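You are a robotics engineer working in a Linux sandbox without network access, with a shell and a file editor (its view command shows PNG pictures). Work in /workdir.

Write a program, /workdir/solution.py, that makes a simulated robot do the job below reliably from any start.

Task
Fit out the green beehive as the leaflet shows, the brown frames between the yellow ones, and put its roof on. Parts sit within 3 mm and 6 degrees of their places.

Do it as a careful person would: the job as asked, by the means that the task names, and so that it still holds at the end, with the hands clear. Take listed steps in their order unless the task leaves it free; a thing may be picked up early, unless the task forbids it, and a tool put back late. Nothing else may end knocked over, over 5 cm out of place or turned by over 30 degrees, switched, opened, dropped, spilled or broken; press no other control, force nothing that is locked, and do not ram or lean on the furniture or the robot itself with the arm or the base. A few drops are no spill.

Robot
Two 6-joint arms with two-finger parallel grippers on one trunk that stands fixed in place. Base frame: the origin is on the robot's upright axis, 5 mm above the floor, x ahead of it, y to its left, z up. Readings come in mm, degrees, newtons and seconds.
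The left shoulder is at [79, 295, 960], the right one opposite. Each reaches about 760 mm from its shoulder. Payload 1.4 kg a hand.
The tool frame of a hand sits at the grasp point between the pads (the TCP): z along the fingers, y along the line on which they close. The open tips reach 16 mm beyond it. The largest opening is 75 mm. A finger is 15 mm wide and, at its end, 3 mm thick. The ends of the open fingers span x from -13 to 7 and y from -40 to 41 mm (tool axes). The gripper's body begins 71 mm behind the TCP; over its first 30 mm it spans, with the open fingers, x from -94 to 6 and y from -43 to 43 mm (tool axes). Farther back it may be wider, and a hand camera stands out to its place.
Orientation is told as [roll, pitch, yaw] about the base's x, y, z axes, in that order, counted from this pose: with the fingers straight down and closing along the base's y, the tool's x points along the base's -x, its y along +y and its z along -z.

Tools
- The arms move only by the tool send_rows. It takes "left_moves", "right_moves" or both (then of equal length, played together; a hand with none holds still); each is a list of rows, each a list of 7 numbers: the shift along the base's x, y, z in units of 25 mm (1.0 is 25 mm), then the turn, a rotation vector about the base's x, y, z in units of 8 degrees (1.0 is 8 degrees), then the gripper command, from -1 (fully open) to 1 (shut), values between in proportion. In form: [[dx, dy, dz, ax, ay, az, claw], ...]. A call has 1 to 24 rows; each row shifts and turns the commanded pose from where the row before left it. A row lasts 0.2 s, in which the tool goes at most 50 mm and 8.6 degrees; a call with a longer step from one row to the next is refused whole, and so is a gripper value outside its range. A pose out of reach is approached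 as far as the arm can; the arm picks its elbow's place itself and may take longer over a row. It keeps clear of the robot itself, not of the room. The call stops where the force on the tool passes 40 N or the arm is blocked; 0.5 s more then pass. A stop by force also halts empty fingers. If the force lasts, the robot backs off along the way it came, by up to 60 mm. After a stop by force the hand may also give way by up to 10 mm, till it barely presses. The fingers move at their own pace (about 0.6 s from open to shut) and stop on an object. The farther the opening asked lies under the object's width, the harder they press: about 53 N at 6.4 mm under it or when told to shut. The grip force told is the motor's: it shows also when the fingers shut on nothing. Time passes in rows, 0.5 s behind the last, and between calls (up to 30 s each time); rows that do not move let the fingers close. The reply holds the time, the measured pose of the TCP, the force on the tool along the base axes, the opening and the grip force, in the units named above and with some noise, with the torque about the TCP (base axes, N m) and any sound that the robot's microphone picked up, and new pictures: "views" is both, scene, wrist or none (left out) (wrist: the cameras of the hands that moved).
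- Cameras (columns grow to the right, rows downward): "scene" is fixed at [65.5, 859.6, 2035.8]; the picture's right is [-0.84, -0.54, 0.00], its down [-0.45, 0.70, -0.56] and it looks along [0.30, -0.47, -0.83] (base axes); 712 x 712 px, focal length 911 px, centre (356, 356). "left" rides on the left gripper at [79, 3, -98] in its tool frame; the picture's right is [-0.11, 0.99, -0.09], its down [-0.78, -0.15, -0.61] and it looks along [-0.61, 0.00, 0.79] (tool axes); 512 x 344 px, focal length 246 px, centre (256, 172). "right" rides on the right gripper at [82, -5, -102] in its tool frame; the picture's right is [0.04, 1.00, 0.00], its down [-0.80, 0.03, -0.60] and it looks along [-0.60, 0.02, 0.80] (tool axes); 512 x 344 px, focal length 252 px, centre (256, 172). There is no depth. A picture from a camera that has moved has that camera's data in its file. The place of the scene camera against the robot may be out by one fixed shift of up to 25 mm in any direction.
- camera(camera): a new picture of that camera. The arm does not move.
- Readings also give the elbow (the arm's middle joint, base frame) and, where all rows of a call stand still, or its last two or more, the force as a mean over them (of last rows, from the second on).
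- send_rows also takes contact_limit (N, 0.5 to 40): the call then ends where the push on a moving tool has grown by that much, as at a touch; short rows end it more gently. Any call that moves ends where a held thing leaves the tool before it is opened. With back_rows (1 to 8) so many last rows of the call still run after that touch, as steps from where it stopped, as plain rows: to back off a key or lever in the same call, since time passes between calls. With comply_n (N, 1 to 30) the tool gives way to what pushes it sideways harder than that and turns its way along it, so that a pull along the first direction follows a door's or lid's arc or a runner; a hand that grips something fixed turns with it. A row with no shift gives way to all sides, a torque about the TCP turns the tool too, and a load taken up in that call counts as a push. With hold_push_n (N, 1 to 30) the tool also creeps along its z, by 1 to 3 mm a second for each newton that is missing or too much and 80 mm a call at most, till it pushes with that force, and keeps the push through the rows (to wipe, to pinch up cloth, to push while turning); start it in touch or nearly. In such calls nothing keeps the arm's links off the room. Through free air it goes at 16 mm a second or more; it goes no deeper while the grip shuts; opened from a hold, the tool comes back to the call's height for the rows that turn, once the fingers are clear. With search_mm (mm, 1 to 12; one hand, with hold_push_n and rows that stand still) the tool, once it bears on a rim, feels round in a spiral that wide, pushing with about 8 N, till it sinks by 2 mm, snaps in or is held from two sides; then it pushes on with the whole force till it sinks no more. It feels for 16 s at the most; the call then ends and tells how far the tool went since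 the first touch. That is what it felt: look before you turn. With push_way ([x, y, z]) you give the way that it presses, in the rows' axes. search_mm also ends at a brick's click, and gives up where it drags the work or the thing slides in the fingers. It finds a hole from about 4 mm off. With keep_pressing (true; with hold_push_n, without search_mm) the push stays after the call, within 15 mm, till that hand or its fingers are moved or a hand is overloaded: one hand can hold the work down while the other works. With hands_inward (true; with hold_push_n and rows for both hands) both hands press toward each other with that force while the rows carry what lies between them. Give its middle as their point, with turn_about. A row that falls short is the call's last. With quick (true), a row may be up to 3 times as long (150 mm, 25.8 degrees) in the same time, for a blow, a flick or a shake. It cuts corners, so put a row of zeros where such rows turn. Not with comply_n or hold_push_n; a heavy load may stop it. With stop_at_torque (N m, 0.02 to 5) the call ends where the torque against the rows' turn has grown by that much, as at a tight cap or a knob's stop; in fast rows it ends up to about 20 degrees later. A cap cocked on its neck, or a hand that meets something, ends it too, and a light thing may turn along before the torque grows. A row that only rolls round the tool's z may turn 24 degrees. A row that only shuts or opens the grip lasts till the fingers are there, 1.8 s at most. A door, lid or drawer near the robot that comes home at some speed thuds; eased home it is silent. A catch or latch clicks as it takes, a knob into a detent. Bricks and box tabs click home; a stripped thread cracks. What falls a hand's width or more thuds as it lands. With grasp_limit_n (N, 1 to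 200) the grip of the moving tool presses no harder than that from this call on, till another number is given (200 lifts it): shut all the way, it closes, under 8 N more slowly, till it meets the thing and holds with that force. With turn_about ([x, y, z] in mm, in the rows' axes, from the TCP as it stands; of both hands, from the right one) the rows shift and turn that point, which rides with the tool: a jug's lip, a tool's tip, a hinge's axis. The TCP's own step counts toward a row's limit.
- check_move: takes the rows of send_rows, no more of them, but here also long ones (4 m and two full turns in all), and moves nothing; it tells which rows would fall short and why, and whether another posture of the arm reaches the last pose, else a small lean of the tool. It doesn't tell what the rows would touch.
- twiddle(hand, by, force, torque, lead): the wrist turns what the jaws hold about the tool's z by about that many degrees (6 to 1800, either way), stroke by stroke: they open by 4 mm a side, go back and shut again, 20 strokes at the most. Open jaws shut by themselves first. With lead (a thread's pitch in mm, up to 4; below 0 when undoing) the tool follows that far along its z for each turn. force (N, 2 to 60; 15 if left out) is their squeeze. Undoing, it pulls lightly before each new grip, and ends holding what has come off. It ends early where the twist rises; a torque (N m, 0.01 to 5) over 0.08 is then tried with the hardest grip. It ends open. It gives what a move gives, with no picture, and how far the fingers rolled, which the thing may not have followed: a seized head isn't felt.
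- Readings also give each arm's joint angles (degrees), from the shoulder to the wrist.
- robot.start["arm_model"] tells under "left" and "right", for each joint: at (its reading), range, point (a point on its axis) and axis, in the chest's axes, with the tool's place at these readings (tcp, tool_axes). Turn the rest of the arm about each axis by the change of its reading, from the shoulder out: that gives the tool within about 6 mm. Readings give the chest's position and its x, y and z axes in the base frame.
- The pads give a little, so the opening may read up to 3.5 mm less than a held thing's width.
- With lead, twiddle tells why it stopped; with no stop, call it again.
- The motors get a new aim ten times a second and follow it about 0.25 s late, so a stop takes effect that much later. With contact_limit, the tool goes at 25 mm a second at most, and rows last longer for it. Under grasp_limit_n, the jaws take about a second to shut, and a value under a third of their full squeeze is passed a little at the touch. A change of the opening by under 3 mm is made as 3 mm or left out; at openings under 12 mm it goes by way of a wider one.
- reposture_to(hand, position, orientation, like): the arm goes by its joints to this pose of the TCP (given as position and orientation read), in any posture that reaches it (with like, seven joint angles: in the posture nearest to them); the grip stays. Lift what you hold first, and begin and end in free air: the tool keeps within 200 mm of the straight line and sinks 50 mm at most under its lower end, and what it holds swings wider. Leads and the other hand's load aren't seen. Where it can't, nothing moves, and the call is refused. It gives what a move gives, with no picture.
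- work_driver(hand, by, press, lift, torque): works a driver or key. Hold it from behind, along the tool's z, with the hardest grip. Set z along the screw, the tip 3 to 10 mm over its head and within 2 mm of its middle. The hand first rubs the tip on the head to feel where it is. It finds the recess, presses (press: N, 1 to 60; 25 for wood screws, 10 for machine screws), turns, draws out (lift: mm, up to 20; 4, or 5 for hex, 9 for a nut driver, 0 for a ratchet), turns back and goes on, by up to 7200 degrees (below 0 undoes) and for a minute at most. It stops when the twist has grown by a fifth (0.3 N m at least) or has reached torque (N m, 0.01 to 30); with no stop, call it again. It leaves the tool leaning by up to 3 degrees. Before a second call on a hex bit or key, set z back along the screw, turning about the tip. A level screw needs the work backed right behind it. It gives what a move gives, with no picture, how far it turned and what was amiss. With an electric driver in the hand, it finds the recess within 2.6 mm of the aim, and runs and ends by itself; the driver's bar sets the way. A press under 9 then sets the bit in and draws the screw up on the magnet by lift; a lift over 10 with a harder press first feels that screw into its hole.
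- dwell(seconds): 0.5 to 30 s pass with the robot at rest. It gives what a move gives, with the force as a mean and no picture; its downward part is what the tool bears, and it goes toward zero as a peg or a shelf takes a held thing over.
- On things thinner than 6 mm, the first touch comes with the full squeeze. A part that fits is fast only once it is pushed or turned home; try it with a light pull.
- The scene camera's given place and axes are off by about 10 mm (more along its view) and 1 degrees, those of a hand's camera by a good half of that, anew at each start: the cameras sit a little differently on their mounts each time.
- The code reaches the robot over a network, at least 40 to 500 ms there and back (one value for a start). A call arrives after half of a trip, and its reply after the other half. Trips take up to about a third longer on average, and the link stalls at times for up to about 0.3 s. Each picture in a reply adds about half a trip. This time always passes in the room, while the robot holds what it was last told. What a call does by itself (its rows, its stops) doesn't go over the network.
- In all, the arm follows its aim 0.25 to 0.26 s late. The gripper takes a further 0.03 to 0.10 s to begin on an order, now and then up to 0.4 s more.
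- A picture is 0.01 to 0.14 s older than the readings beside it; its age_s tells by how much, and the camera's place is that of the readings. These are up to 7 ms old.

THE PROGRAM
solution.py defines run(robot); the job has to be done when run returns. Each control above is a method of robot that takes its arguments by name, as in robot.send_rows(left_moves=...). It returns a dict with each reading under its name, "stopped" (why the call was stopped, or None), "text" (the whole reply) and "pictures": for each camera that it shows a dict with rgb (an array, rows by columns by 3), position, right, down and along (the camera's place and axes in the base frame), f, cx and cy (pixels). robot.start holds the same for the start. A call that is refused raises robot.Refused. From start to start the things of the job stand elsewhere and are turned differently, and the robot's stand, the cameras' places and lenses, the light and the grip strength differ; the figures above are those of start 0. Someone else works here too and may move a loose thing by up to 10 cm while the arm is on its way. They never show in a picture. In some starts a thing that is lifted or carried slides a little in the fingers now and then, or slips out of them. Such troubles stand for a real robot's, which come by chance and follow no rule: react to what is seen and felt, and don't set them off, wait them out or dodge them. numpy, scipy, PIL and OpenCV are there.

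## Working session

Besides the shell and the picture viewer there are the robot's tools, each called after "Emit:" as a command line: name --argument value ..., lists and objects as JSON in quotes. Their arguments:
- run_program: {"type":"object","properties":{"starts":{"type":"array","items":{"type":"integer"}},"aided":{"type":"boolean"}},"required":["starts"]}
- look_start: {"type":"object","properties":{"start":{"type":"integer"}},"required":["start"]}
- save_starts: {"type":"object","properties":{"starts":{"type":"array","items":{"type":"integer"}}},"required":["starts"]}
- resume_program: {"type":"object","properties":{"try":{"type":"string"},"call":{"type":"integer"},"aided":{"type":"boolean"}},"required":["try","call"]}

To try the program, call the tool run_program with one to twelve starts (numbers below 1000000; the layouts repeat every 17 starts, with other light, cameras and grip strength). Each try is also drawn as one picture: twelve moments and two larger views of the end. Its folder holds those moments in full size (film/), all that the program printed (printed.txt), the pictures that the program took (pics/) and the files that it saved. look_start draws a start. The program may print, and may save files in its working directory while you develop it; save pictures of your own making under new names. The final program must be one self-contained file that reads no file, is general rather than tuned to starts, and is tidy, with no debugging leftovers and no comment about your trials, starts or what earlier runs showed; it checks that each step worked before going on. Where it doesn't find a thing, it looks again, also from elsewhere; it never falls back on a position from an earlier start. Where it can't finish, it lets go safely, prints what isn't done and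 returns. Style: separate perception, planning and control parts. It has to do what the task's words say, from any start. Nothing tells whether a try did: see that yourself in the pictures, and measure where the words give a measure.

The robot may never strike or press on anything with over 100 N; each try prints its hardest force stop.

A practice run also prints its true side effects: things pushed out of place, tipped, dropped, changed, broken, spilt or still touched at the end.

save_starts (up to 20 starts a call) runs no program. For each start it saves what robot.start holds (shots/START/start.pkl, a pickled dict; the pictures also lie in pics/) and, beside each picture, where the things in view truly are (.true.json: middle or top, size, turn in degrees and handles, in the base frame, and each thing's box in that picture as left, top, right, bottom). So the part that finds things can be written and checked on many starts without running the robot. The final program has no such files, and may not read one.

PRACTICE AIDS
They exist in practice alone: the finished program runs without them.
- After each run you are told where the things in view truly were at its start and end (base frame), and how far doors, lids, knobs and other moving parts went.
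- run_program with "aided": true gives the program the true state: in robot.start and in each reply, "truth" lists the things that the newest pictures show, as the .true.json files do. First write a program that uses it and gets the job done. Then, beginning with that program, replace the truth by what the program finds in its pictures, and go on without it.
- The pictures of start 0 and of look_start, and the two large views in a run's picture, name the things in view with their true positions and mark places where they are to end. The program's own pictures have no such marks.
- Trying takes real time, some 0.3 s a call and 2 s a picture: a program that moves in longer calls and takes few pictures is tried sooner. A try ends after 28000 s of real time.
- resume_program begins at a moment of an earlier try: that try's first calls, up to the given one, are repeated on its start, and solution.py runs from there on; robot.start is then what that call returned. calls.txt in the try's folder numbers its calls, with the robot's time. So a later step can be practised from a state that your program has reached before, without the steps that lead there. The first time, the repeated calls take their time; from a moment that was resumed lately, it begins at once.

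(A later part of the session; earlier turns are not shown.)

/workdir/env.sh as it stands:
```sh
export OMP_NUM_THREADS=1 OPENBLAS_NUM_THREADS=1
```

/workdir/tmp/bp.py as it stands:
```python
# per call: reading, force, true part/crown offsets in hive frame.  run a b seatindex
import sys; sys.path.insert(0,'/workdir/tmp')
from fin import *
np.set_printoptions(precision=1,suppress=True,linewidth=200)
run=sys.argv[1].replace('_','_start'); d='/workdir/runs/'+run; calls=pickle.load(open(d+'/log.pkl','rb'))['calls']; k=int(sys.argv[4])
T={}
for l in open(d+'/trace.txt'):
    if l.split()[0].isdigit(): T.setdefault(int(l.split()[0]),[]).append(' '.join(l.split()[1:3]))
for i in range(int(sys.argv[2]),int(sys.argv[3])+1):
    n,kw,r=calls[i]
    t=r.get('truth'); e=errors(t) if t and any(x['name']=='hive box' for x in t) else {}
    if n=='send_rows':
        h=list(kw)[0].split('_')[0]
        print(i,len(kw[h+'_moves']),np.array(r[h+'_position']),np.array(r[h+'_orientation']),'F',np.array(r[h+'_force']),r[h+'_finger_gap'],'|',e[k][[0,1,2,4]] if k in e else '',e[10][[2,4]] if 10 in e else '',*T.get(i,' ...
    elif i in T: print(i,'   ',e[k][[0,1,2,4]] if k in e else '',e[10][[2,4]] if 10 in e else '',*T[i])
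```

```bash
cd /workdir; cat src/c_belief.py; sed -n 1,110p src/b_shapes.py
```

```text
# ======================================================================================================
# Perception: what is believed about the arms, the cameras and the things
# ======================================================================================================

USUAL_TABLE_HEIGHT = 740.0
ALONG_TABLE = np.array([1, 1, 0, 0, 0, 1])


class Belief:
    """The mean and covariance of all unknowns. Each owner of some of them holds a slot."""

    def __init__(self):
        self.mean, self.cov = np.zeros(0), np.zeros((0, 0))

    def add(self, spread, mean=0.0):
        first = len(self.mean)
        self.mean = np.r_[self.mean, np.broadcast_to(mean, len(spread))]
        self.cov = block_diag(self.cov, np.diag(np.square(spread)))
        return slice(first, len(self.mean))

    def fade(self, slot, kept, fresh):
        """Keeps the share `kept` of a slot's value and adds the covariance `fresh`."""
        self.mean[slot] *= kept
        self.cov[slot] *= kept
        self.cov[:, slot] *= kept
        self.cov[slot, slot] += fresh

    def observe(self, slopes, misses, noise):
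        """Takes in measurements, told by how much they miss what was expected."""
        doubt = slopes @ self.cov @ slopes.T + noise
        gain = np.linalg.solve(doubt, slopes @ self.cov).T
        self.mean, self.cov = self.mean + gain @ misses, self.cov - gain @ doubt @ gain.T

    def columns(self, slot, block):
        out = np.zeros((len(block), len(self.mean)))
        out[:, slot] = block
        return out


class Frame:
    """An uncertain pose, fixed to its parent or, with none, to the table."""

    def __init__(self, belief):
        self.belief, self.slot = belief, belief.add(np.zeros(6))
        self.parent, self.anchor = None, None

    @property
    def known(self):
        return self.anchor is not None and (self.parent is None or self.parent.known)

    @property
    def local_pose(self):
        return self.anchor @ moved(self.belief.mean[self.slot])

    @property
    def pose(self):
        return self.parent.pose @ self.local_pose if self.parent else self.local_pose

    def jacobian(self):
        """How the frame moves in the world, as a twist, with each unknown."""
        own = self.belief.columns(self.slot, adjoint(self.pose))
        return own + self.parent.jacobian() if self.parent else own

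    def put(self, pose, spread, parent=None, about=None):
        self.parent, self.anchor = parent, inverse(parent.pose) @ pose if parent else pose
        self.belief.fade(self.slot, 0, 0)
        self.loosen(spread, about)

    def loosen(self, spread, about=None):
        """Adds doubt, in mm and degrees, along the axes of `about`; else along the world's axes."""
        about = placed(self.pose[:3, 3]) if about is None else about
        root = adjoint(inverse(self.pose) @ about) * np.multiply(spread, [1, 1, 1, DEG, DEG, DEG])
        self.belief.fade(self.slot, 1, root @ root.T)


class Thing(Frame):
    def __init__(self, belief, name, scale_slot):
        super().__init__(belief)
        self.name, self.scale_slot = name, scale_slot
        self.misses = 0

    @property
    def shape(self):
        return SHAPES[self.name]

    @property
    def scale(self):
        return self.belief.mean[self.scale_slot][0]

    @property
    def skin(self):
        return self.shape.skin * self.scale

    @property
    def corners(self):
        return grid(*self.shape.bounds.T) * self.scale

    @property
    def middle_pose(self):
        return self.pose @ placed(self.shape.middle * self.scale)

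    @property
    def middle(self):
        return self.middle_pose[:3, 3]

    @property
    def stack(self):
        """The thing with all that it rests on."""
        return [self] + (self.parent.stack if isinstance(self.parent, Thing) else [])

    def level(self, spread):
        """Puts the thing upright on the table."""
        self.put(moved(twist_of(self.pose) * ALONG_TABLE), spread * ALONG_TABLE)

    def stir(self, amount):
        """Adds the doubt, of about so many mm, that comes of being held or touched."""
        if isinstance(self.parent, ArmModel):
            self.loosen(amount * np.array([1, 0.3, 1, 0.5, 1.5, 0.5]), self.parent.pose @ placed(PAD_MIDDLE))
        else:
            tips, turns = 0.5 * (self.parent is not None), 45 / self.shape.radius
            self.loosen(amount * np.array([1, 1, tips, tips * turns, tips * turns, turns]), placed(self.middle))


def overlap(first, first_pose, second, second_pose):
    """How deep two things at these poses reach into each other; below 0, how far they are apart."""
    pairs = (first, first_pose), (second, second_pose)
    return -min(solid.shape.distance(carry(inverse(place) @ pose, thing.skin) / solid.scale).min()
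                for (thing, pose), (solid, place) in (pairs, pairs[::-1]))


@dataclass
class Posture:
    joints: np.ndarray
    gap: float
    play: float = 0.0  # where in its free play the first joint lies, from -1 to 1
    strain: np.ndarray = 0.0  # the torques that the joints bear beside the arm's weight


class ArmModel:
    """Where an arm truly is, given its readings. As a frame it stands for the tool."""

    WOBBLE = np.r_[[1.3] * 3, [0.2 * DEG] * 3]
    PLAY = 0.15 * DEG
    GIVE = np.array([0, 0.045, 0.025, 0.45, 0.6, 0]) * DEG  # for a N m
    known = True

    def __init__(self, belief, hand, base):
        self.belief, self.hand = belief, hand
        self.foot = Frame(belief)
        self.foot.put(base.pose @ placed(SHOULDERS[hand]) @ turned(1, -0.7 * DEG), (15, 10, 6, 0.2, 0.5, 0.1), base)
        self.zeros = belief.add(np.array([0.6, 0.6, 0.5, 3, 2.2, 2.5]) * DEG)
        self.give = belief.add(np.array([0, 0.03, 0.03, 0.25, 0.3, 0]) * DEG, self.GIVE)
        self.play = belief.add([0.08 * DEG], self.PLAY)
        self.tool_error = belief.add([1.5] * 3 + [0.4 * DEG] * 3, (0.6, 0, -1, 0, 0, 0))
        self.wobble = belief.add(self.WOBBLE)
        self.posture = None
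        self.camera_mount = None

    def trust_reading(self):
        """The errors of the foot and the joints mostly cancel at the fingertips, in an easy posture."""
        read = self.foot.parent.pose @ placed(SHOULDERS[self.hand]) @ link_frames(self.posture.joints)[6]
        slopes = (adjoint(placed(-read[:3, 3])) @ (self.jacobian() - self.foot.parent.jacobian()))[:3]
        self.belief.observe(slopes, (read - self.pose)[:3, 3], np.diag([3, 5, 3]) ** 2)

    def take_posture(self, posture):
        """The error that the model leaves is alike in postures that are near each other."""
        if self.posture is not None:
            way = length(posture.joints - self.posture.joints)
            kept = np.exp(-way ** 2 - 0.06 * min(1, way / (0.5 * DEG)))
            self.belief.fade(self.wobble, kept, np.diag((1 - kept ** 2) * self.WOBBLE ** 2))
        self.posture = posture

    def _bend(self, joints):
        mean, torques = self.belief.mean, gravity_torques(link_frames(joints))
        bend = mean[self.zeros] + mean[self.give] * (torques + self.posture.strain)
        bend[..., 0] += mean[self.play][0] * self.posture.play
        bend[..., 3:5] += 0.1 * DEG * np.tanh(torques[..., 3:5] / 0.03)
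        return bend

    def _tool_offset(self):
        return moved(self.belief.mean[self.tool_error] + self.belief.mean[self.wobble])

    def frames(self, joints):
        frames = self.foot.pose @ link_frames(joints + self._bend(joints))
        frames[..., 6, :, :] = frames[..., 6, :, :] @ self._tool_offset()
        return frames

    def joints_for(self, tool):
        """The readings at which the tool truly has these poses."""
        true = solve_joints(inverse(self.foot.pose) @ tool @ inverse(self._tool_offset()))
        return true - self._bend(true - self._bend(true))

    @property
    def pose(self):
        return self.frames(self.posture.joints)[6]

    def jacobian(self):
        frames = self.frames(self.posture.joints)
        twists, out = joint_twists(frames).T, self.foot.jacobian()
        out[:, self.zeros] = twists
        out[:, self.give] = twists * (gravity_torques(frames) + self.posture.strain)
        out[:, self.play] = twists[:, :1] * self.posture.play
        out[:, self.tool_error] = out[:, self.wobble] = adjoint(frames[6])
        return out

    def velocities(self, spots):
        """For each joint: how points of the world that ride on the tool move as it turns."""
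        twists = joint_twists(self.frames(self.posture.joints))[:, None]
        return twists[..., :3] + np.cross(twists[..., 3:], spots)

    def balls(self, joints, gap):
        """Middles and radii of balls that fill the arm; those of the links come first."""
        frames = self.frames(joints)
        groups = {**LINK_BALLS, 6: gripper_balls(gap, self.camera_mount[:3, 3])}
        middles = [carry(frames[..., link, :, :], balls[:, :3]) for link, balls in groups.items()]
        return np.concatenate(middles, -2), np.concatenate([balls[:, 3] for balls in groups.values()])


class World:
    """The robot and the things on the table."""

    def __init__(self):
        self.belief = belief = Belief()
        self.base = Frame(belief)
        self.base.put(placed(-USUAL_TABLE_HEIGHT * Z), (0, 0, 12, 0, 0, 0))
        self.arms = {hand: ArmModel(belief, hand, self.base) for hand in SIDES}
        self.scene_camera = Frame(belief)
        kit_scale, holder_scale = belief.add([0.05], 1), belief.add([0.05], 1)
        names = [name for name in SHAPES if 'frame' not in name] + ['any frame'] * 4
        self.things = [Thing(belief, name, holder_scale if name == 'holder' else kit_scale) for name in names]
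        self.table = np.array([[400.0, 0], [500, -200], [500, 200]])  # corners of what is known to be table

    def __getitem__(self, name):
        return self.named(name)[0]

    def named(self, name):
        return [thing for thing in self.things if thing.name == name]

    def known(self):
        return [thing for thing in self.things if thing.known]

    def family(self, parent):
        """A thing with all that rests in or on it."""
        return [parent] + [thing for child in self.known() if child.parent is parent
                           for thing in self.family(child)]

    def overlaps(self, thing, pose):
        """How deep the thing, at that pose, would reach into each of its neighbours."""
        middle = carry(pose, thing.corners).mean(0)
        return {other: overlap(thing, pose, other, other.pose) for other in self.known() if thing not in other.stack
                and length(other.middle - middle) < 1.1 * (other.shape.radius + thing.shape.radius)}

    def bearer(self, thing, pose, least_depth):
        """The biggest neighbour into which the thing, at that pose, would reach so deep; or None."""
        return max((other for other, depth in self.overlaps(thing, pose).items() if depth > least_depth),
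                   key=lambda other: other.shape.radius, default=None)

    def could_rest(self, thing, pose):
        """Whether the thing, at that pose, would neither be sunk into the table nor hang in the air."""
        lowest = carry(pose, thing.skin)[:, 2].min()
        return abs(lowest) < 4.5 or lowest > 0 and self.bearer(thing, pose, -3.5) is not None

    def is_covered(self, thing):
        column = thing.middle + np.outer(np.arange(0, 200, 4), Z)
        return any(other.shape.distance(carry(inverse(other.pose), column) / other.scale).min() < 0
                   for other in self.known() if other is not thing)

    def let_fall(self, thing):
        """Puts a thing where it would come to rest if it fell straight down."""
        for drop in np.arange(0, max(carry(thing.pose, thing.skin)[:, 2].min(), 1), 2):
            bearer = self.bearer(thing, placed(-(drop + 3) * Z) @ thing.pose, 2.5)
            if bearer:
                break
        thing.put(placed(-drop * Z) @ thing.pose, np.zeros(6), bearer)
        thing.loosen((4, 4, 3, 3, 3, 5), placed(thing.middle))

    def note_table(self):
        """Wherever things stand, there is table."""
        corners = [carry(thing.pose, thing.corners)[:, :2] for thing in self.known() if thing.parent is None]
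        self.table = cv2.convexHull(np.vstack(corners + [self.table]).astype(np.float32))[:, 0]

    def overhang(self, points):
        """How far points lie beyond what is known to be table."""
        sides = unit(np.roll(self.table, -1, 0) - self.table) @ [[0, -1], [1, 0]]
        return (points[..., :2] @ sides.T - (self.table * sides).sum(1)).max(-1)

    def held_by(self, arm):
        return next((thing for thing in self.known() if thing.parent is arm), None)

    def other(self, arm):
        return next(other for other in self.arms.values() if other is not arm)

    def save(self):
        return self.belief.mean.copy(), self.belief.cov.copy(), [(t.parent, t.anchor) for t in self.things]

    def restore(self, saved):
        self.belief.mean, self.belief.cov = saved[0].copy(), saved[1].copy()
        for thing, (parent, anchor) in zip(self.things, saved[2]):
            thing.parent, thing.anchor = parent, anchor

    @contextmanager
    def supposing(self, thing, pose):
        """Thinks of a thing as standing elsewhere for a while."""
        now = self.save()
        thing.put(pose, np.zeros(6))
        try:
            yield
        finally:
            self.restore(now)

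    @contextmanager
    def at(self, postures):
        """Thinks of the arms as in these postures for a while."""
        now = {hand: arm.posture for hand, arm in self.arms.items()}
        for hand, arm in self.arms.items():
            arm.take_posture(postures[hand])
        try:
            yield
        finally:
            for hand, arm in self.arms.items():
                arm.take_posture(now[hand])


def read_tool(reply, hand):
    """The tool pose as the motors tell it, from the foot of the arm."""
    rotation = Rotation.from_euler('xyz', reply[hand + '_orientation'], degrees=True).as_matrix()
    return placed(reply[hand + '_position'] - SHOULDERS[hand], rotation @ np.diag([-1, 1, -1]))


def read_joints(reply, hand):
    """The joint angles, made finer than their rounded readings with the help of the tool's."""
    side, angles = SIDES[hand], reply[hand + '_joint angles']
    joints = DEG * np.array([-side * angles[0], angles[1], angles[3], angles[4],
                             side * (angles[5] - 90), side * angles[6]])
    frames = link_frames(joints)
    weights = np.array([10, 10, 10, 1e3, 1e3, 1e3])
    slopes = joint_twists(inverse(frames[6]) @ frames) * weights
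    miss = twist_of(inverse(frames[6]) @ read_tool(reply, hand)) * weights
    return joints + np.linalg.solve(slopes @ slopes.T + 2e6 * np.eye(6), slopes @ miss)


def read_camera(shot):
    """The pose that a picture's data give its camera in the base frame."""
    axes = np.transpose([shot['right'], shot['down'], shot['along']])
    return placed(shot['position'], Rotation.from_matrix(axes).as_matrix())


# ======================================================================================================
# Models: the kit
# ======================================================================================================

# Looks of each material as (log brightness, log red/green, log green/blue): the mean on faces that are
# turned up, the mean on the others, and the spread.
MATERIALS = {
    'table': ((-0.50, 0.14, 0.32), (-0.50, 0.14, 0.32), (0.40, 0.06, 0.08)),
    'black': ((-2.00, 0.03, 0.12), (-2.00, 0.03, 0.12), (0.30, 0.10, 0.12)),
    'robot': ((-1.40, 0.02, 0.03), (-1.40, 0.02, 0.03), (0.45, 0.09, 0.12)),
    'green': ((-0.85, -0.22, 0.46), (-1.05, -0.23, 0.51), (0.50, 0.09, 0.12)),
    'liner': ((-0.70, 0.18, 0.40), (-0.70, 0.18, 0.40), (0.45, 0.09, 0.13)),
    'metal': ((-0.75, -0.02, 0.13), (-0.86, 0.10, 0.30), (0.38, 0.09, 0.12)),
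    'lid': ((-0.65, 0.11, 0.17), (-0.78, 0.12, 0.28), (0.30, 0.07, 0.11)),
    'blue': ((-0.75, -0.38, -0.35), (-1.24, -0.34, -0.34), (0.55, 0.20, 0.18)),
    'cork': ((-0.85, 0.38, 0.49), (-1.35, 0.41, 0.52), (0.30, 0.07, 0.11)),
    'handle': ((-0.65, 0.31, 0.45), (-1.15, 0.40, 0.50), (0.28, 0.08, 0.11)),
    'board': ((-0.80, 0.28, 0.22), (-1.55, 0.36, 0.29), (0.30, 0.09, 0.10)),
    'pale': ((-0.15, 0.07, 0.19), (-0.80, 0.20, 0.37), (0.33, 0.07, 0.10)),
    'wood': ((-1.21, 0.33, 0.43), (-1.42, 0.40, 0.47), (0.42, 0.08, 0.13)),
    'dark wood': ((-1.30, 0.36, 0.42), (-1.60, 0.36, 0.38), (0.40, 0.09, 0.16)),
    'white': ((-0.08, 0.01, 0.03), (-0.65, 0.08, 0.15), (0.28, 0.06, 0.10)),
    'yellow': ((-0.45, 0.11, 0.97), (-1.00, 0.23, 1.04), (0.38, 0.10, 0.26)),
    'brown': ((-0.90, 0.47, 0.33), (-1.50, 0.54, 0.37), (0.35, 0.11, 0.12)),
    'any bar': ((-0.66, 0.29, 0.62), (-1.30, 0.39, 0.70), (0.40, 0.22, 0.36)),
    'comb': ((-0.70, 0.24, 0.48), (-1.20, 0.27, 0.44), (0.58, 0.12, 0.16)),
    'grating': ((-0.50, 0.06, 0.12), (-1.10, 0.15, 0.25), (0.50, 0.10, 0.17)),
    'vent': ((-0.45, 0.04, 0.08), (-1.00, 0.15, 0.26), (0.38, 0.07, 0.11)),
    'orange': ((-0.65, 0.44, 0.82), (-1.20, 0.70, 0.86), (0.28, 0.12, 0.25)),
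    'red': ((-0.99, 1.02, 0.13), (-1.55, 1.13, 0.26), (0.32, 0.26, 0.14)),
}
MATERIAL_INDEX = {name: index for index, name in enumerate(MATERIALS)}
BOX, POST, HOLE = range(3)


def box(xs, ys, zs, material):
    low, high = np.sort([xs, ys, zs]).T
    return BOX, low, high, MATERIAL_INDEX[material]


def slab(width, depth, zs, material):
    return box((-width / 2, width / 2), (-depth / 2, depth / 2), zs, material)


def post(diameter, zs, material, at=(0, 0), kind=POST):
    """An upright cylinder; as a HOLE it is bored through the first solid of its shape."""
    half = np.array(BOTH_WAYS) * diameter / 2
    return (kind,) + box(at[0] + half, at[1] + half, zs, material)[1:]


class Shape:
    """A union of boxes and upright cylinders, with sample points along their edges."""

    SPACING = 2.0

    def __init__(self, solids):
        self.kind, self.low, self.high, self.material = (np.array(column) for column in zip(*solids))
        self.bounds = np.array([self.low.min(0), self.high.max(0)])
        self.middle = self.bounds.mean(0)
        self.core = np.average((self.low + self.high) / 2, 0, np.prod(self.high - self.low, 1))
        self.radius = length(self.bounds[1] - self.middle)
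        lines = [line for solid in zip(self.kind, self.low, self.high) for line in self._lines(*solid)]
        self.edge_points, self.edge_ways = (np.vstack(column) for column in zip(*lines))
        hull = np.vstack([points[np.unique(np.r_[0:len(points):8, -1])] for points, _ in lines])
        self.skin = hull[np.unique(np.round(hull / 4), axis=0, return_index=True)[1]]

    def _straight(self, first, last):
        count = max(1, int(length(last - first) / self.SPACING))
        shares = (np.arange(count)[:, None] + 0.9) / (count + 0.8)
        return first + shares * (last - first), np.tile(unit(last - first), (count, 1))

    def _lines(self, kind, low, high):
        if kind == BOX:
            corners = grid(*zip(low, high))
            return [self._straight(a, b) for a, b in itertools.combinations(corners, 2) if (a != b).sum() == 1]
        radius = (high[0] - low[0]) / 2
        angles = np.linspace(0, 2 * np.pi, int(2 * np.pi * radius / self.SPACING), endpoint=False)
        spokes = np.c_[np.cos(angles), np.sin(angles), 0 * angles]
        return [(np.r_[low[:2] + radius, z] + radius * spokes, np.cross(Z, spokes)) for z in (low[2], high[2])]

    def rests(self):
        """The turns in which the shape can lie on a table, the steadiest first."""
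        planes = ConvexHull(self.skin - self.core).equations
        normals, heights = planes[:, :3], -planes[:, 3]
        steady = ((normals * heights[:, None]) @ normals.T < heights + 0.05).all(1)
        round_one, downs = (self.kind == POST).all(), []
        for down in normals[steady][np.argsort(heights[steady])]:
            if all((abs(down[2] - other[2]) if round_one else length(down - other)) > 0.25 for other in downs):
                downs.append(down)
        return [turned(1, np.arccos(np.clip(-z, -1, 1))) @ turned(2, -np.arctan2(y, x)) for x, y, z in downs[:6]]

    def edges(self, eye):
        """Points and directions of the edges, with the outlines of the cylinders as seen from `eye`."""
        lines = [(self.edge_points, self.edge_ways)]
        for low, high in zip(self.low[self.kind == POST], self.high[self.kind == POST]):
            radius = (high[0] - low[0]) / 2
            away = eye[:2] - low[:2] - radius
            for side in BOTH_WAYS:
                angle = np.arctan2(away[1], away[0]) + side * np.arccos(radius / max(length(away), radius))
                foot = low[:2] + radius * (1 + np.array([np.cos(angle), np.sin(angle)]))
                lines.append(self._straight(np.r_[foot, low[2]], np.r_[foot, high[2]]))
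        return [np.vstack(column) for column in zip(*lines)]

    def cast(self, eye, rays):
        """For each ray: how far it goes, and the material and the outward normal where it ends."""
        rays = np.where(np.abs(rays) < 1e-9, 1e-9, rays)
        first, second = ((bound - eye).T[:, None] / rays.T[..., None]
                         for bound in (self.low + 0.02, self.high - 0.02))
```

```bash
cd /workdir; . ./env.sh; tmp/ev 024_117 | head -60; cat dev/ed.py; cat build.py
```

```text
45 MOVE ('landing board', 'l8 w9 [0.0 -19.6 14.8]', 1.4, 'seat')
96 SEATED landing board [-0.3 -0.5 0.1 -0.2 0.0 -0.9]
96 MOVE ('entrance slide', 'l40 w12 [0.0 -13.0 48.1]', 3.0, 'seat')
145 SEATED entrance slide [-0.2 0.0 -0.0 -0.1 -0.0 0.0]
145 MOVE ('vent slide', 'l44 w12 [0.0 -13.0 48.1]', 2.3, 'seat')
188 SEATED vent slide [0.3 0.2 0.0 0.0 0.0 -0.2]
188 MOVE ('feeder', 'l48 w43 [-0.0 -38.9 27.8]', 14.8, 'table')
222 MOVE ('feeder', 'l40 w2 [-20.5 0.0 66.6]', 1.1, 'seat')
227 shifted? feeder 2 False [0. 0. 0.]
227 SETBACK the feeder is not where it was
237 sought feeder 0.03/258 False [ 411. -202. 39.]
249 sought feeder 0.06/511 False [ 411. -202. 39.]
297 SETBACK the feeder is lost
306 sought feeder 0.03/239 False [ 411. -202. 39.]
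316 sought feeder 0.08/372 False [ 411. -202. 39.]
347 sought feeder scoured True [ 140. -216. 57.]
347 SETBACK no way to bring the feeder to its place
347 SETBACK no way to bring the feeder to its place
347 SETBACK no way to bring the feeder to its place
347 SETBACK no way to bring the feeder to its place
347 SETBACK no way to bring the feeder to its place
347 SETBACK no way to bring the feeder to its place
import glob
def rep(f,*pairs):
    p=glob.glob(f'/workdir/src/{f}_*.py')[0] if len(f)==1 else f
    s=open(p).read()
    for a,b in zip(pairs[::2],pairs[1::2]):
        assert s.count(a)==1,(s.count(a),a)
        s=s.replace(a,b)
    open(p,'w').write(s)
def span(f,a,b,new):
    p=glob.glob(f'/workdir/src/{f}_*.py')[0] if len(f)==1 else f
    s=open(p).read(); assert s.count(a)==1,(s.count(a),a)
    i=s.index(a); j=s.index(b,i) if b else len(s)
    open(p,'w').write(s[:i]+new+s[j:])
import sys,glob
s=''.join(open(f).read() for f in sorted(glob.glob('/workdir/src/*.py')))
open('/workdir/dev/sol.py','w').write(s)
if len(sys.argv)>1:
    for f in sys.argv[1:]:
        if f!='final': s+='\n\n'+open('/workdir/dev/'+f+'.py').read()
    open('/workdir/solution.py','w').write(s)
```

```bash
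cd /workdir; . ./env.sh; sed -n 110,150p src/b_shapes.py; tmp/ev 024_105 | head -30; grep -n "rss" runs/024_start105/trace.txt | awk '{print}' | head -30 | cut -c1-200; cat dev/tr.py | head -60
```

```text
                         for bound in (self.low + 0.02, self.high - 0.02))
        near, far = np.minimum(first, second), np.maximum(first, second)
        for i in np.flatnonzero(self.kind != BOX):
            away = eye[:2] - (self.low[i, :2] + self.high[i, :2]) / 2
            radius = (self.high[i, 0] - self.low[i, 0]) / 2 + (0.05 if self.kind[i] == HOLE else -0.05)
            a, b = (rays[:, :2] ** 2).sum(1), rays[:, :2] @ away
            square = b * b - a * (away @ away - radius ** 2)
            root = np.where(square > 0, np.sqrt(np.abs(square)), -1e3)
            near[:2, :, i], far[:2, :, i] = (-b - root) / a, (-b + root) / a
        entry = near.max(0)
        for i in np.flatnonzero(self.kind == HOLE):
            inside = (entry[:, 0] >= near[0, :, i]) & (entry[:, 0] <= far[0, :, i])
            entry[inside, 0] = near[0, inside, 0] = far[0, inside, i]
            entry[:, i] = np.inf
        entry[(entry > far.min(0)) | (entry < 0)] = np.inf
        each, solid = np.arange(len(rays)), entry.argmin(1)
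        normals = -np.sign(rays) * np.eye(3)[near[:, each, solid].argmax(0)]
        return entry[each, solid], self.material[solid], normals

    def distance(self, points):
        """The signed distance of points from the shape, its holes taken as filled."""
        solid = self.kind != HOLE
        half = (self.high - self.low)[solid] / 2
        offsets = np.abs(points[:, None] - self.low[solid] - half)
        posts = self.kind[solid] == POST
        offsets[:, posts, 0], offsets[:, posts, 1] = length(offsets[:, posts, :2]), 0
        return outside(offsets - half).min(1)


def outside(excess):
    """The signed distance from a box, given by how much a point exceeds its half sizes."""
    return length(np.maximum(excess, 0)) + np.minimum(excess.max(-1), 0)


# The hive's frame has its origin under the middle of the box, the feeder's end at +x, the front at -y.
FRONT, RIM, LEDGE = -70.0, 142.5, 119.0
ENTRANCE_X, VENT_X = -50.2, 55.4
FEED_HOLE, CELL_HOLE = (79.4, 30.1), (-56.2, 0)


def hive_solids():
45 MOVE ('hive', 'l36 w16 [-5.0 -61.6 121.3]', 1.3, 'haul')
65 hauled [-2.6 4.1 -0. -0. -0. 0.6]
65 MOVE ('cell plug', 'l-4 w30 [0.0 0.0 20.9]', 0.2, 'haul')
82 hauled [ 0.9 -0.7 0. 0. 0. 0.1]
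82 MOVE ('landing board', 'l-0 w10 [0.0 -21.1 15.9]', 0.1, 'seat')
99 shifted? cell plug 2 True [ 2. 4. -0.]
106 SETBACK the landing board catches on something
106 MOVE ('landing board', 'l-0 w10 [-0.5 -20.7 16.2]', 1.1, 'seat')
112 shifted? cell plug 2 True [17. 14. 0.]
119 SETBACK the landing board catches on something
119 MOVE ('landing board', 'l5 w10 [-0.8 -20.6 16.3]', 4.2, 'seat')
125 shifted? cell plug 2 False [0. 0. 0.]
131 shifted? cell plug 3 False [0. 0. 0.]
135 shifted? cell plug 3 False [0. 0. 0.]
150 SEATED landing board [0.8 -0.1 0.1 -0.4 -0.2 -0.5]
150 MOVE ('entrance slide', 'l32 w24 [0.0 -9.9 52.7]', 14.8, 'r124 w4 [0.0 0.0 8.9]')
197 MOVE ('entrance slide', 'r124 w4 [-0.2 0.1 9.0]', 7.1, 'l44 w13 [0.0 -13.9 51.8]')
221 MOVE ('entrance slide', 'l44 w14 [-0.1 -14.4 51.4]', 1.5, 'seat')
247 SEATED entrance slide [-0.1 -0.1 -0.1 0.1 -0.1 -0.2]
247 MOVE ('vent slide', 'l32 w24 [0.0 -10.0 52.8]', 18.4, 'r124 w4 [0.0 0.0 9.0]')
293 MOVE ('vent slide', 'r124 w4 [0.0 0.1 7.0]', 7.5, 'l44 w13 [0.0 -13.9 51.8]')
313 MOVE ('vent slide', 'l45 w14 [0.0 -15.3 51.6]', 1.5, 'seat')
345 SEATED vent slide [0.2 0.0 -0.0 0.0 -0.0 -0.4]
345 MOVE ('feeder', 'l52 w2 [22.1 0.0 71.7]', 2.5, 'seat')
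418 SEATED feeder [0.2 0.3 0.1 0.1 0.0 0.2]
418 MOVE ('float', 'r40 w12 [0.0 0.0 66.7]', 1.5, 'seat')
468 SEATED float [0.9 -0.4 -0.1 -0.0 0.0 0.0]
468 MOVE ('excluder', 'r48 w12 [0.0 0.0 111.9]', 4.0, 'seat')
528 SEATED excluder [-0.1 -0.4 0.1 -0.1 -0.1 -0.3]
528 MOVE ('brood frame', 'r52 w18 [0.0 0.0 100.8]', 2.8, 'seat')

_U = np.array([1, 1, 1, DEG, DEG, DEG])
_OUT = open('trace.txt', 'w', buffering=1)
def _p(*a): print(*a, file=_OUT)
def _f(v): return '[' + ' '.join(f'{x:.1f}' for x in np.ravel(v)) + ']'
def _miss(part, goal):
    m = placed(part.shape.middle * part.scale); return _f(twist_of(inverse(goal @ m) @ part.pose @ m) / _U)
def _now(): return round(next(c[2]['time'] for c in ROBOT.calls[::-1] if isinstance(c[2], dict) and 'time' in c[2]))
_W0 = _time.time()
def trace(what, *a):
    n = len(ROBOT.calls) - 1; tilt = lambda g: f"{g.arm.hand[0]}{np.degrees(np.arctan2(-g.tool[2,0],-g.tool[2,2])):.0f} w{g.width:.0f} {_f(carry(g.tool, PAD_MIDDLE[None]))}"
    if what == 'nudge': EVENTS.append((n, what, a[0].name, a[1], a[2], a[3], a[0].joints - a[1], a[4]))
    elif a and isinstance(a[0], Insertion):
        o = a[0].offsets(a[1]); t = twist_of(inverse(a[0].seat.pose(a[0].hand.world)) @ a[0].part.pose @ inverse(a[0].goal) @ a[0].seat.pose(a[0].hand.world))[3:] / DEG
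        EVENTS.append((n, what, SEATS.index(a[0].seat), o, t))
        _p(n, '   ', what, _f(o.mean(0)), _f(t), f'max {o[:, 2].max():.1f}', '' if 'lined' in what else LAST[0])
    elif what == 'move': m = a[0]; _p(n, 'MOVE', m and (m.part.name, tilt(m.grip), round(float(m.cost), 1), 'seat' if m.seat else tilt(m.taker) if m.taker else 'haul' if m.hauled else 'table'), 'cpu', round(_time.process_time()), 'sim', _now(), 'wall', round(_time.time() - _W0))
    elif what in ('before grasp', 'lifted'): _p(n, '  ', what, _f(twist_of(inverse(a[1].arm.pose) @ a[0].pose @ a[1].tool) / _U), 'gap', a[1].arm.posture.gap, LAST[0])
    elif what == 'seated': _p(n, '  SEATED', a[0].name, _miss(a[0], a[1].pose_for(a[0], a[2])), LAST[0])
    else: _p(n, what, *a)
    if what in ('move', 'SETBACK'): _dump()
LAST = ['']
_follow = Eyes._follow
def _logged_follow(self, pictures, needed):
    before = _zlib.compress(pickle.dumps(state_of(self.world)), 1); s = _follow(self, pictures, needed)
    for p in pictures: NOTES.append((p.call, getattr(p.carrier, 'hand', 'scene'), before, self.world.belief.mean.copy(), {h: vars(q) for h, q in p.postures.items()}, p.surface_mean))
    LAST[0] = ' '.join(f'{t.name[:5]}:' + ','.join(f'{f[t].share*100:.0f}/{f[t].expected:.0f}' if t in f else '-' for f in s) for t in self.world.things if t in needed or support_for([t], s).under(.45))
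    return s
_shoot, _develop = Eyes.shoot, Eyes.develop
def _shoot2(self, camera): return {**_shoot(self, camera), 'call': len(ROBOT.calls) - 1}
def _develop2(self, shot): p = _develop(self, shot); p.call = shot['call']; return p
Eyes.shoot, Eyes.develop = _shoot2, _develop2
Eyes._follow = _logged_follow
def state_of(W):
    ref = lambda p: None if p is None else p.hand if isinstance(p, ArmModel) else W.things.index(p)
    return dict(mean=W.belief.mean, cov=W.belief.cov[np.triu_indices(len(W.belief.mean))], things=[(t.name, ref(t.parent), t.anchor, t.misses) for t in W.things], table=W.table, scene=W.scene_camera.anchor,
                arms={h: (a.posture.joints, a.posture.gap, a.posture.play, a.camera_mount, a.posture.strain) for h, a in W.arms.items()})
```

```bash
cd /workdir; . ./env.sh; tmp/ev 024_113 | head -8;  tmp/t 024_113 75 125 170 | grep -v nudge | head -50; cat dev/st.py | head -60
```

```text
86 MOVE ('hive', 'r28 w17 [-5.3 -65.3 128.5]', 0.7, 'haul')
106 hauled [-3.5 0.4 -0. 0. -0. 0.3]
106 MOVE ('landing board', 'r4 w10 [0.0 -22.3 16.9]', 0.3, 'seat')
140 shifted? crown board 3 False [0. 0. 0.]
144 shifted? crown board 3 False [0. 0. 0.]
148 shifted? crown board 3 False [0. 0. 0.]
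155 SETBACK the landing board does not go home
155 MOVE ('landing board', 'r-1 w10 [-1.5 -22.6 17.6]', 1.0, 'seat')
86 survey []
86 MOVE ('hive', 'r28 w17 [-5.3 -65.3 128.5]', 0.7, 'haul')
97 before grasp [0.6 0.5 0.6 0.3 0.1 -0.0] gap 38.8 hive:75/408
106 hauled [-3.5 0.4 -0. 0. -0. 0.3]
106 MOVE ('landing board', 'r4 w10 [0.0 -22.3 16.9]', 0.3, 'seat')
117 before grasp [-0.1 0.2 0.5 0.1 -0.1 0.1] gap 21.7 landi:67/111
120 lifted [-0.0 0.1 0.3 -0.3 -0.2 -0.2] gap 9.5 landi:66/92
123 lookout [ 3. 19. 81. 80. -40. -97.]
import sys,zlib,functools; sys.path.insert(0,'/workdir/dev')
from rp import *
@functools.cache
def load_run(run):
    d=glob.glob(f'/workdir/runs/{run}')[0]; L=pickle.load(open(d+'/log.pkl','rb')); notes={}
    files={c:sorted(glob.glob(f'{d}/pics/*_{c}.png'),key=lambda f:int(f.split('/')[-1].split('_')[0])) for c in('left','right','scene')}
    for _,_,r in L['calls']:
        if isinstance(r,dict):
            for c,p in r['pictures'].items(): p['file']=files[c].pop(0) if files[c] else None
    with open(d+'/notes.pkl','rb') as f:
        while True:
            try: n=pickle.load(f)
            except EOFError: break
            notes[n[0]]=n
    return d,L['calls'],notes,L['events']
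def world_from(st):
    W=World(); n=len(st['mean']); W.belief.mean=st['mean'].copy(); c=np.zeros((n,n)); c[np.triu_indices(n)]=st['cov']; W.belief.cov=c+c.T-np.diag(np.diag(c))
    for t,(name,p,a,m) in zip(W.things,st['things']): t.name,t.anchor,t.misses=name,a,m; t.parent=None if p is None else W.arms[p] if isinstance(p,str) else W.things[p]
    W.table=st['table']; W.scene_camera.anchor=st['scene']; W.scene_camera.parent=W.base
    for h,(j,g,p,m,*x) in st['arms'].items(): W.arms[h].posture=Posture(j,g,p,*x); W.arms[h].camera_mount=m
    return W
def picture_at(W,run,i):
    d,calls,notes,_=load_run(run); c,p=next(iter(with_rgb(d,i,calls[i][2])['pictures'].items()))
    E=Eyes.__new__(Eyes); E.world=W; E.palettes={}
    return E.develop({**p,'camera':c,'postures':{h:a.posture for h,a in W.arms.items()}})
def state(run,i,after=True):
    d,calls,notes,_=load_run(run); i=max(k for k in notes if k<=i); _,cam,st,mean,*x=notes[i]
    W=world_from(pickle.loads(zlib.decompress(st)))
    for h,q in (x[0].items() if x else ()): W.arms[h].posture=Posture(**q)
    pic=picture_at(W,run,i)
    if x: pic.surface_mean=x[1]
    if after: W.belief.mean=mean.copy()
    return W,pic,calls[i][2].get('truth')
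def pictures_of(W,run,idx):
    d,calls,notes,_=load_run(run); out=[]; E=Eyes.__new__(Eyes); E.world=W; E.palettes={}
    for i in idx:
        if calls[i][0]!='camera': continue
        r=next(calls[k][2] for k in range(i,-1,-1) if isinstance(calls[k][2],dict) and 'left_position' in calls[k][2]); c,p=next(iter(with_rgb(d,i,calls[i][2])['pictures'].items()))
        out.append(E.develop({**p,'camera':c,'postures':{h:Posture(read_joints(r,h),r[h+'_finger_gap']) for h in SIDES}})); out[-1].call=i
        pal=next((n[5] for n in notes.values() if n[1]==c and len(n)>5),None)
        if pal is not None: out[-1].surface_mean[2:]=pal[2:]
    return out
if __name__=='__main__':
    sc=float(sys.argv[1]); ims=[]
    for a in sys.argv[2:]:
        run,i=a.split(':'); W,pic,_=state(run.replace('_','_start'),int(i)); ims.append(overlay(W,pic,sc,mask=False))
    tile(ims,max(1,min(len(ims),int(1600/512/sc))),labels=sys.argv[2:])
```

```bash
cd /workdir; . ./env.sh; tmp/t 024_113 123 200 170 | grep -v nudge | head -40; python tmp/bp.py 024_113 133 156 0 | head -40; cat dev/tworld.py
```

```text
123 lookout [ 3. 19. 81. 80. -40. -97.]
131 hover 34.1 aim [0. 2.4] [-1.8 1.3 41.4] [-0.3 0.1 0.2] max 41.5 hive:83/400,72/214 landi:72/94,51/24
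132 lined [0.3 2.3] [0.9 1.0 38.8] [-0.3 0.1 -0.1] max 39.0 
135 stroke [0.3 3.1 30.2] [2.1 -0.1 -0.2] max 30.7 hive:83/357,76/207 landi:66/88,68/21
136 lowered [-0.1 0.2 29.4] [0.1 -0.3 -0.0] max 29.4 hive:83/357,76/207 landi:66/88,68/21
140 shifted? crown board 3 False [0. 0. 0.]
140 coaxed 0 [0.6 0.1 28.6] [-1.9 -0.3 -1.2] max 29.7 hive:79/350,79/181 landi:71/85,67/24 crown:-,6/24
144 shifted? crown board 3 False [0. 0. 0.]
144 coaxed 1 [1.2 -1.1 23.1] [-1.1 1.7 -0.0] max 23.3 hive:68/331,79/183 landi:66/79,67/16 crown:-,7/26
148 shifted? crown board 3 False [0. 0. 0.]
148 home 0 [0.8 0.0 10.8] [-2.9 0.3 0.1] max 11.5 hive:80/276,78/167 landi:64/67,60/18 crown:-,13/38
151 home 0 [0.8 -0.6 5.5] [-2.1 0.7 -0.4] max 6.2 hive:81/275,77/161 landi:61/44,55/14 crown:-,13/40
154 home 0 [0.9 -0.5 2.8] [-2.0 0.6 -0.7] max 3.6 hive:82/256,76/159 landi:59/40,52/12 crown:-,14/43
155 SETBACK the landing board does not go home
155 MOVE ('landing board', 'r-1 w10 [-1.5 -22.6 17.6]', 1.0, 'seat')
160 lookout [ -5. 40. 62. 82. -39. -30.]
167 hover 34.0 aim [0. 2.4] [-0.7 1.9 39.3] [0.2 0.1 0.2] max 39.5 hive:82/407,81/126 landi:65/90,65/24 crown:-,17/29
169 lined [-0.1 1.6] [0.5 0.2 38.9] [0.3 -0.4 -0.1] max 39.0 
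172 stroke [0.1 3.3 30.1] [2.8 -0.8 -0.1] max 30.7 hive:83/356,81/122 landi:64/89,65/18 crown:-,23/35
173 lowered [-0.3 -0.1 29.1] [-0.2 -0.1 -0.2] max 29.2 hive:83/356,81/122 landi:64/89,65/18 crown:-,23/35
176 coaxed 0 [0.5 0.5 29.1] [-1.6 -1.1 -0.5] max 29.7 hive:77/357,81/121 landi:64/90,65/15 crown:-,23/45
179 coaxed 1 [0.6 -0.3 24.4] [-0.8 -0.2 0.1] max 24.6 hive:83/303,81/122 landi:60/81,71/14 crown:-,23/47
182 home 0 [-0.2 0.1 5.2] [-1.8 -0.3 -0.3] max 5.8 hive:82/266,80/108 landi:58/39,64/9 crown:-,26/58
185 home 0 [-0.2 0.1 2.5] [-1.3 -0.1 -1.0] max 3.4 hive:80/255,79/108 landi:59/38,64/8 crown:-,24/58
188 home 0 [0.0 0.3 2.4] [-1.1 -0.2 -0.5] max 2.9 hive:80/251,79/108 landi:56/37,67/9 crown:-,32/58
189 SETBACK the landing board does not go home
189 MOVE ('landing board', 'r-2 w10 [-0.0 -22.5 17.3]', 4.0, 'seat')
193 lookout [ -6. -4. 114. 50. -36. -59.]
133 4 [401.7 -32.2 776.6] [-7.2 -4.9 84.7] F [-1.  -0.2  0.3] 9.5 | [ -1.2 -30.9   2.7   6. ] [-141.3    0. ]
135     [ -1.2 -30.9   2.7   6. ] [-141.3    0. ] stroke [0.3
136 4 [402.6 -32.5 774.7] [-5.1 -4.6 84.7] F [-0.4 -0.7 -0.2] 9.5 | [ -1.3 -29.9   0.7   4. ] [-141.3    0. ] lowered [-0.1
137 24 [405.1 -32.6 776.8] [-3.4 -4.6 83.6] F [-1.8  1.1  2. ] 9.5 | [ -1.3 -28.9   1.7   3. ] [-141.3    0. ]
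140     [ -1.3 -28.9   1.7   3. ] [-141.3    0. ] shifted? crown coaxed 0
141 24 [408.  -33.5 774.8] [-4.2 -4.5 84.9] F [-1.1 -2.8 -0.2] 9.5 | [ -0.8 -22.9  -0.3   2. ] [-141.3    0. ]
144     [ -0.8 -22.9  -0.3   2. ] [-141.3    0. ] shifted? crown coaxed 1
145 24 [423.4 -34.5 777.1] [-2.9 -2.8 84.5] F [1.5 1.5 0.5] 9.5 | [ -1.6 -10.9   0.7   1. ] [-141.3    0. ]
148     [ -1.6 -10.9   0.7   1. ] [-141.3    0. ] shifted? crown home 0
149 24 [428.4 -34.3 776.6] [-3.6 -2.7 84. ] F [0.1 0.4 0.3] 9.5 | [-0.4 -6.9  0.7  1. ] [-141.3    0. ]
151     [-0.4 -6.9  0.7  1. ] [-141.3    0. ] home 0
152 24 [428.9 -31.2 776.8] [-3.7 -2.5 84.1] F [ 0.1  0.3 -0.4] 9.5 | [-0.6 -3.9  0.7  1. ] [-141.3    0. ]
154     [-0.6 -3.9  0.7  1. ] [-141.3    0. ] home 0
155 24 [377.8 -25.8 775.8] [-3.3 -2.5 84.2] F [ 2.6  1.3 -0.5] 9.5 | [  0.6 -52.9  -0.3   2. ] [-141.3    0. ] SETBACK the MOVE ('landing
156 16 [330.4 401.6 994.8] [-12.5 -14.3 -19.2] F [ 0.9  0.6 -0.1] 4.6 | [  0.6 -52.9  -0.3   2. ] [-141.3    0. ]
import os; os.environ["OPENBLAS_NUM_THREADS"]="1"; os.environ["OMP_NUM_THREADS"]="1"
import sys,json,glob,pickle,time; sys.path.insert(0,'/workdir/dev')
from sol import *
np.set_printoptions(precision=2, suppress=True, linewidth=170)
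NAMES={'hive box':'hive','hive roof':'roof','syrup feeder':'feeder','cork float':'float','queen excluder':'excluder','frame rest':'rack','slide holder':'holder'}
def truth_of(s):
    truth=[]
    for f in glob.glob(f'/workdir/shots/{s}/pics/*.true.json'):
        for t in json.load(open(f))['things']:
            if not any(u['centre']==t['centre'] for u in truth): truth.append(t)
    return truth
def true_world(s):
    r=pickle.load(open(f'/workdir/shots/{s}/start.pkl','rb')); truth=truth_of(s); W=World()
    T={t['name']:t for t in truth}; table=T['hive box']['foot_top_z'][0]; sc=T['hive box']['size'][0]/246
    W.belief.mean[W.base.slot][2]=740-table; W.belief.mean[W['hive'].scale_slot]=sc
    for h,a in W.arms.items():
        a.take_posture(Posture(read_joints(r,h),75)); a.camera_mount=inverse(placed(SHOULDERS[h])@read_tool(r,h))@read_camera(r['pictures'][h])
    for t in truth:
        n=NAMES.get(t['name'],t['name'])
        if n not in SHAPES or 'slide' in n: continue
        b=W['any frame'] if 'frame' in n else W[n]; b.name=n
        b.put(placed(np.array(t['centre'])-table*Z)@turned(2,t['yaw']*DEG)@placed(-b.shape.middle*sc),np.zeros(6))
        if n not in('excluder','brood frame','honey frame'): b.anchor[2,3]=0
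    if not W['rack'].known: W['rack'].put(W['excluder'].pose@placed(-W['excluder'].pose[2,3]*Z),np.zeros(6))
    for b in W.known():
        if 'frame' in b.name or b.name=='excluder': b.put(b.pose,np.zeros(6),W['rack'])
    if not W['holder'].known and 'entrance slide' in T and 'vent slide' in T:
        a,b=np.array(T['entrance slide']['centre']),np.array(T['vent slide']['centre']); d=a-b
        W['holder'].put(placed((a+b)/2*[1,1,0])@turned(2,np.arctan2(d[1],d[0]))@placed((0,5.5,0)),np.zeros(6))
    if W['holder'].known:
        for n,x in(('entrance slide',30),('vent slide',-30)):
            P=placed(np.array(T[n]['centre'])-table*Z)@turned(2,T[n]['yaw']*DEG)@placed(-W[n].shape.middle*sc) if n in T else W['holder'].pose@placed((x,4.5,6))
            W[n].put(P,np.zeros(6),W['holder'])
    return W
if __name__=='__main__':
  tilt=lambda g: f"{g.arm.hand[0]}{np.degrees(np.arctan2(-g.tool[2,0],-g.tool[2,2])):.0f}"
  LK=[]
  for s in eval(sys.argv[1]):
    W=true_world(s); W.note_table(); P=Planner(W); done=[]; out=[]; t0=time.time()
    for seat in SEATS:
        c=[t for t in W.named(seat.part) if t not in done and t.known]; o=''
        if not c: out.append('?'); continue
        for k in range(4):
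            m=P.next_move(c,seat)
            if m is None: o+='XXX'; break
            c=[m.part]; o+=tilt(m.grip)
            if m.seat:
                o+=f'/{m.cost:.0f}'; a=m.grip.arm; ex=placed(seat.exit(W))@m.pose; a.take_posture(Posture(a.joints_for(ex@m.grip.tool),m.grip.width)); m.part.put(ex,np.zeros(6),a)
                q=P.lookout(m); b=W.other(a); sp=(m.pose@m.grip.tool)[:3,3]
                if q is None: o+='-'
                else: e=(b.frames(q)[6]@b.camera_mount)[:3,3]-sp; LK.append((length(e),np.degrees(np.arccos(unit(e)@unit((m.pose@m.grip.tool@a.camera_mount)[:3,3]-sp))),np.degrees(np.arcsin(unit(e)[2]))))
                break
            if m.taker:
                o+='H'; a=m.taker.arm; a.take_posture(Posture(a.joints_for(m.pose@m.taker.tool),m.taker.width-1)); m.part.put(m.pose,np.zeros(6),a)
            else: o+='T'; m.part.put(m.pose,np.zeros(6))
        out.append(o); part=c[0]
        part.put(seat.pose(W),np.zeros(6),W[seat.host]); done.append(part)
    print(str(s).rjust(2),' '.join(o.ljust(11) for o in out),round(time.time()-t0),flush=True)
  print('lookouts dist, angle, elev',np.percentile(LK,[5,50,95],axis=0).T.round().tolist())
```

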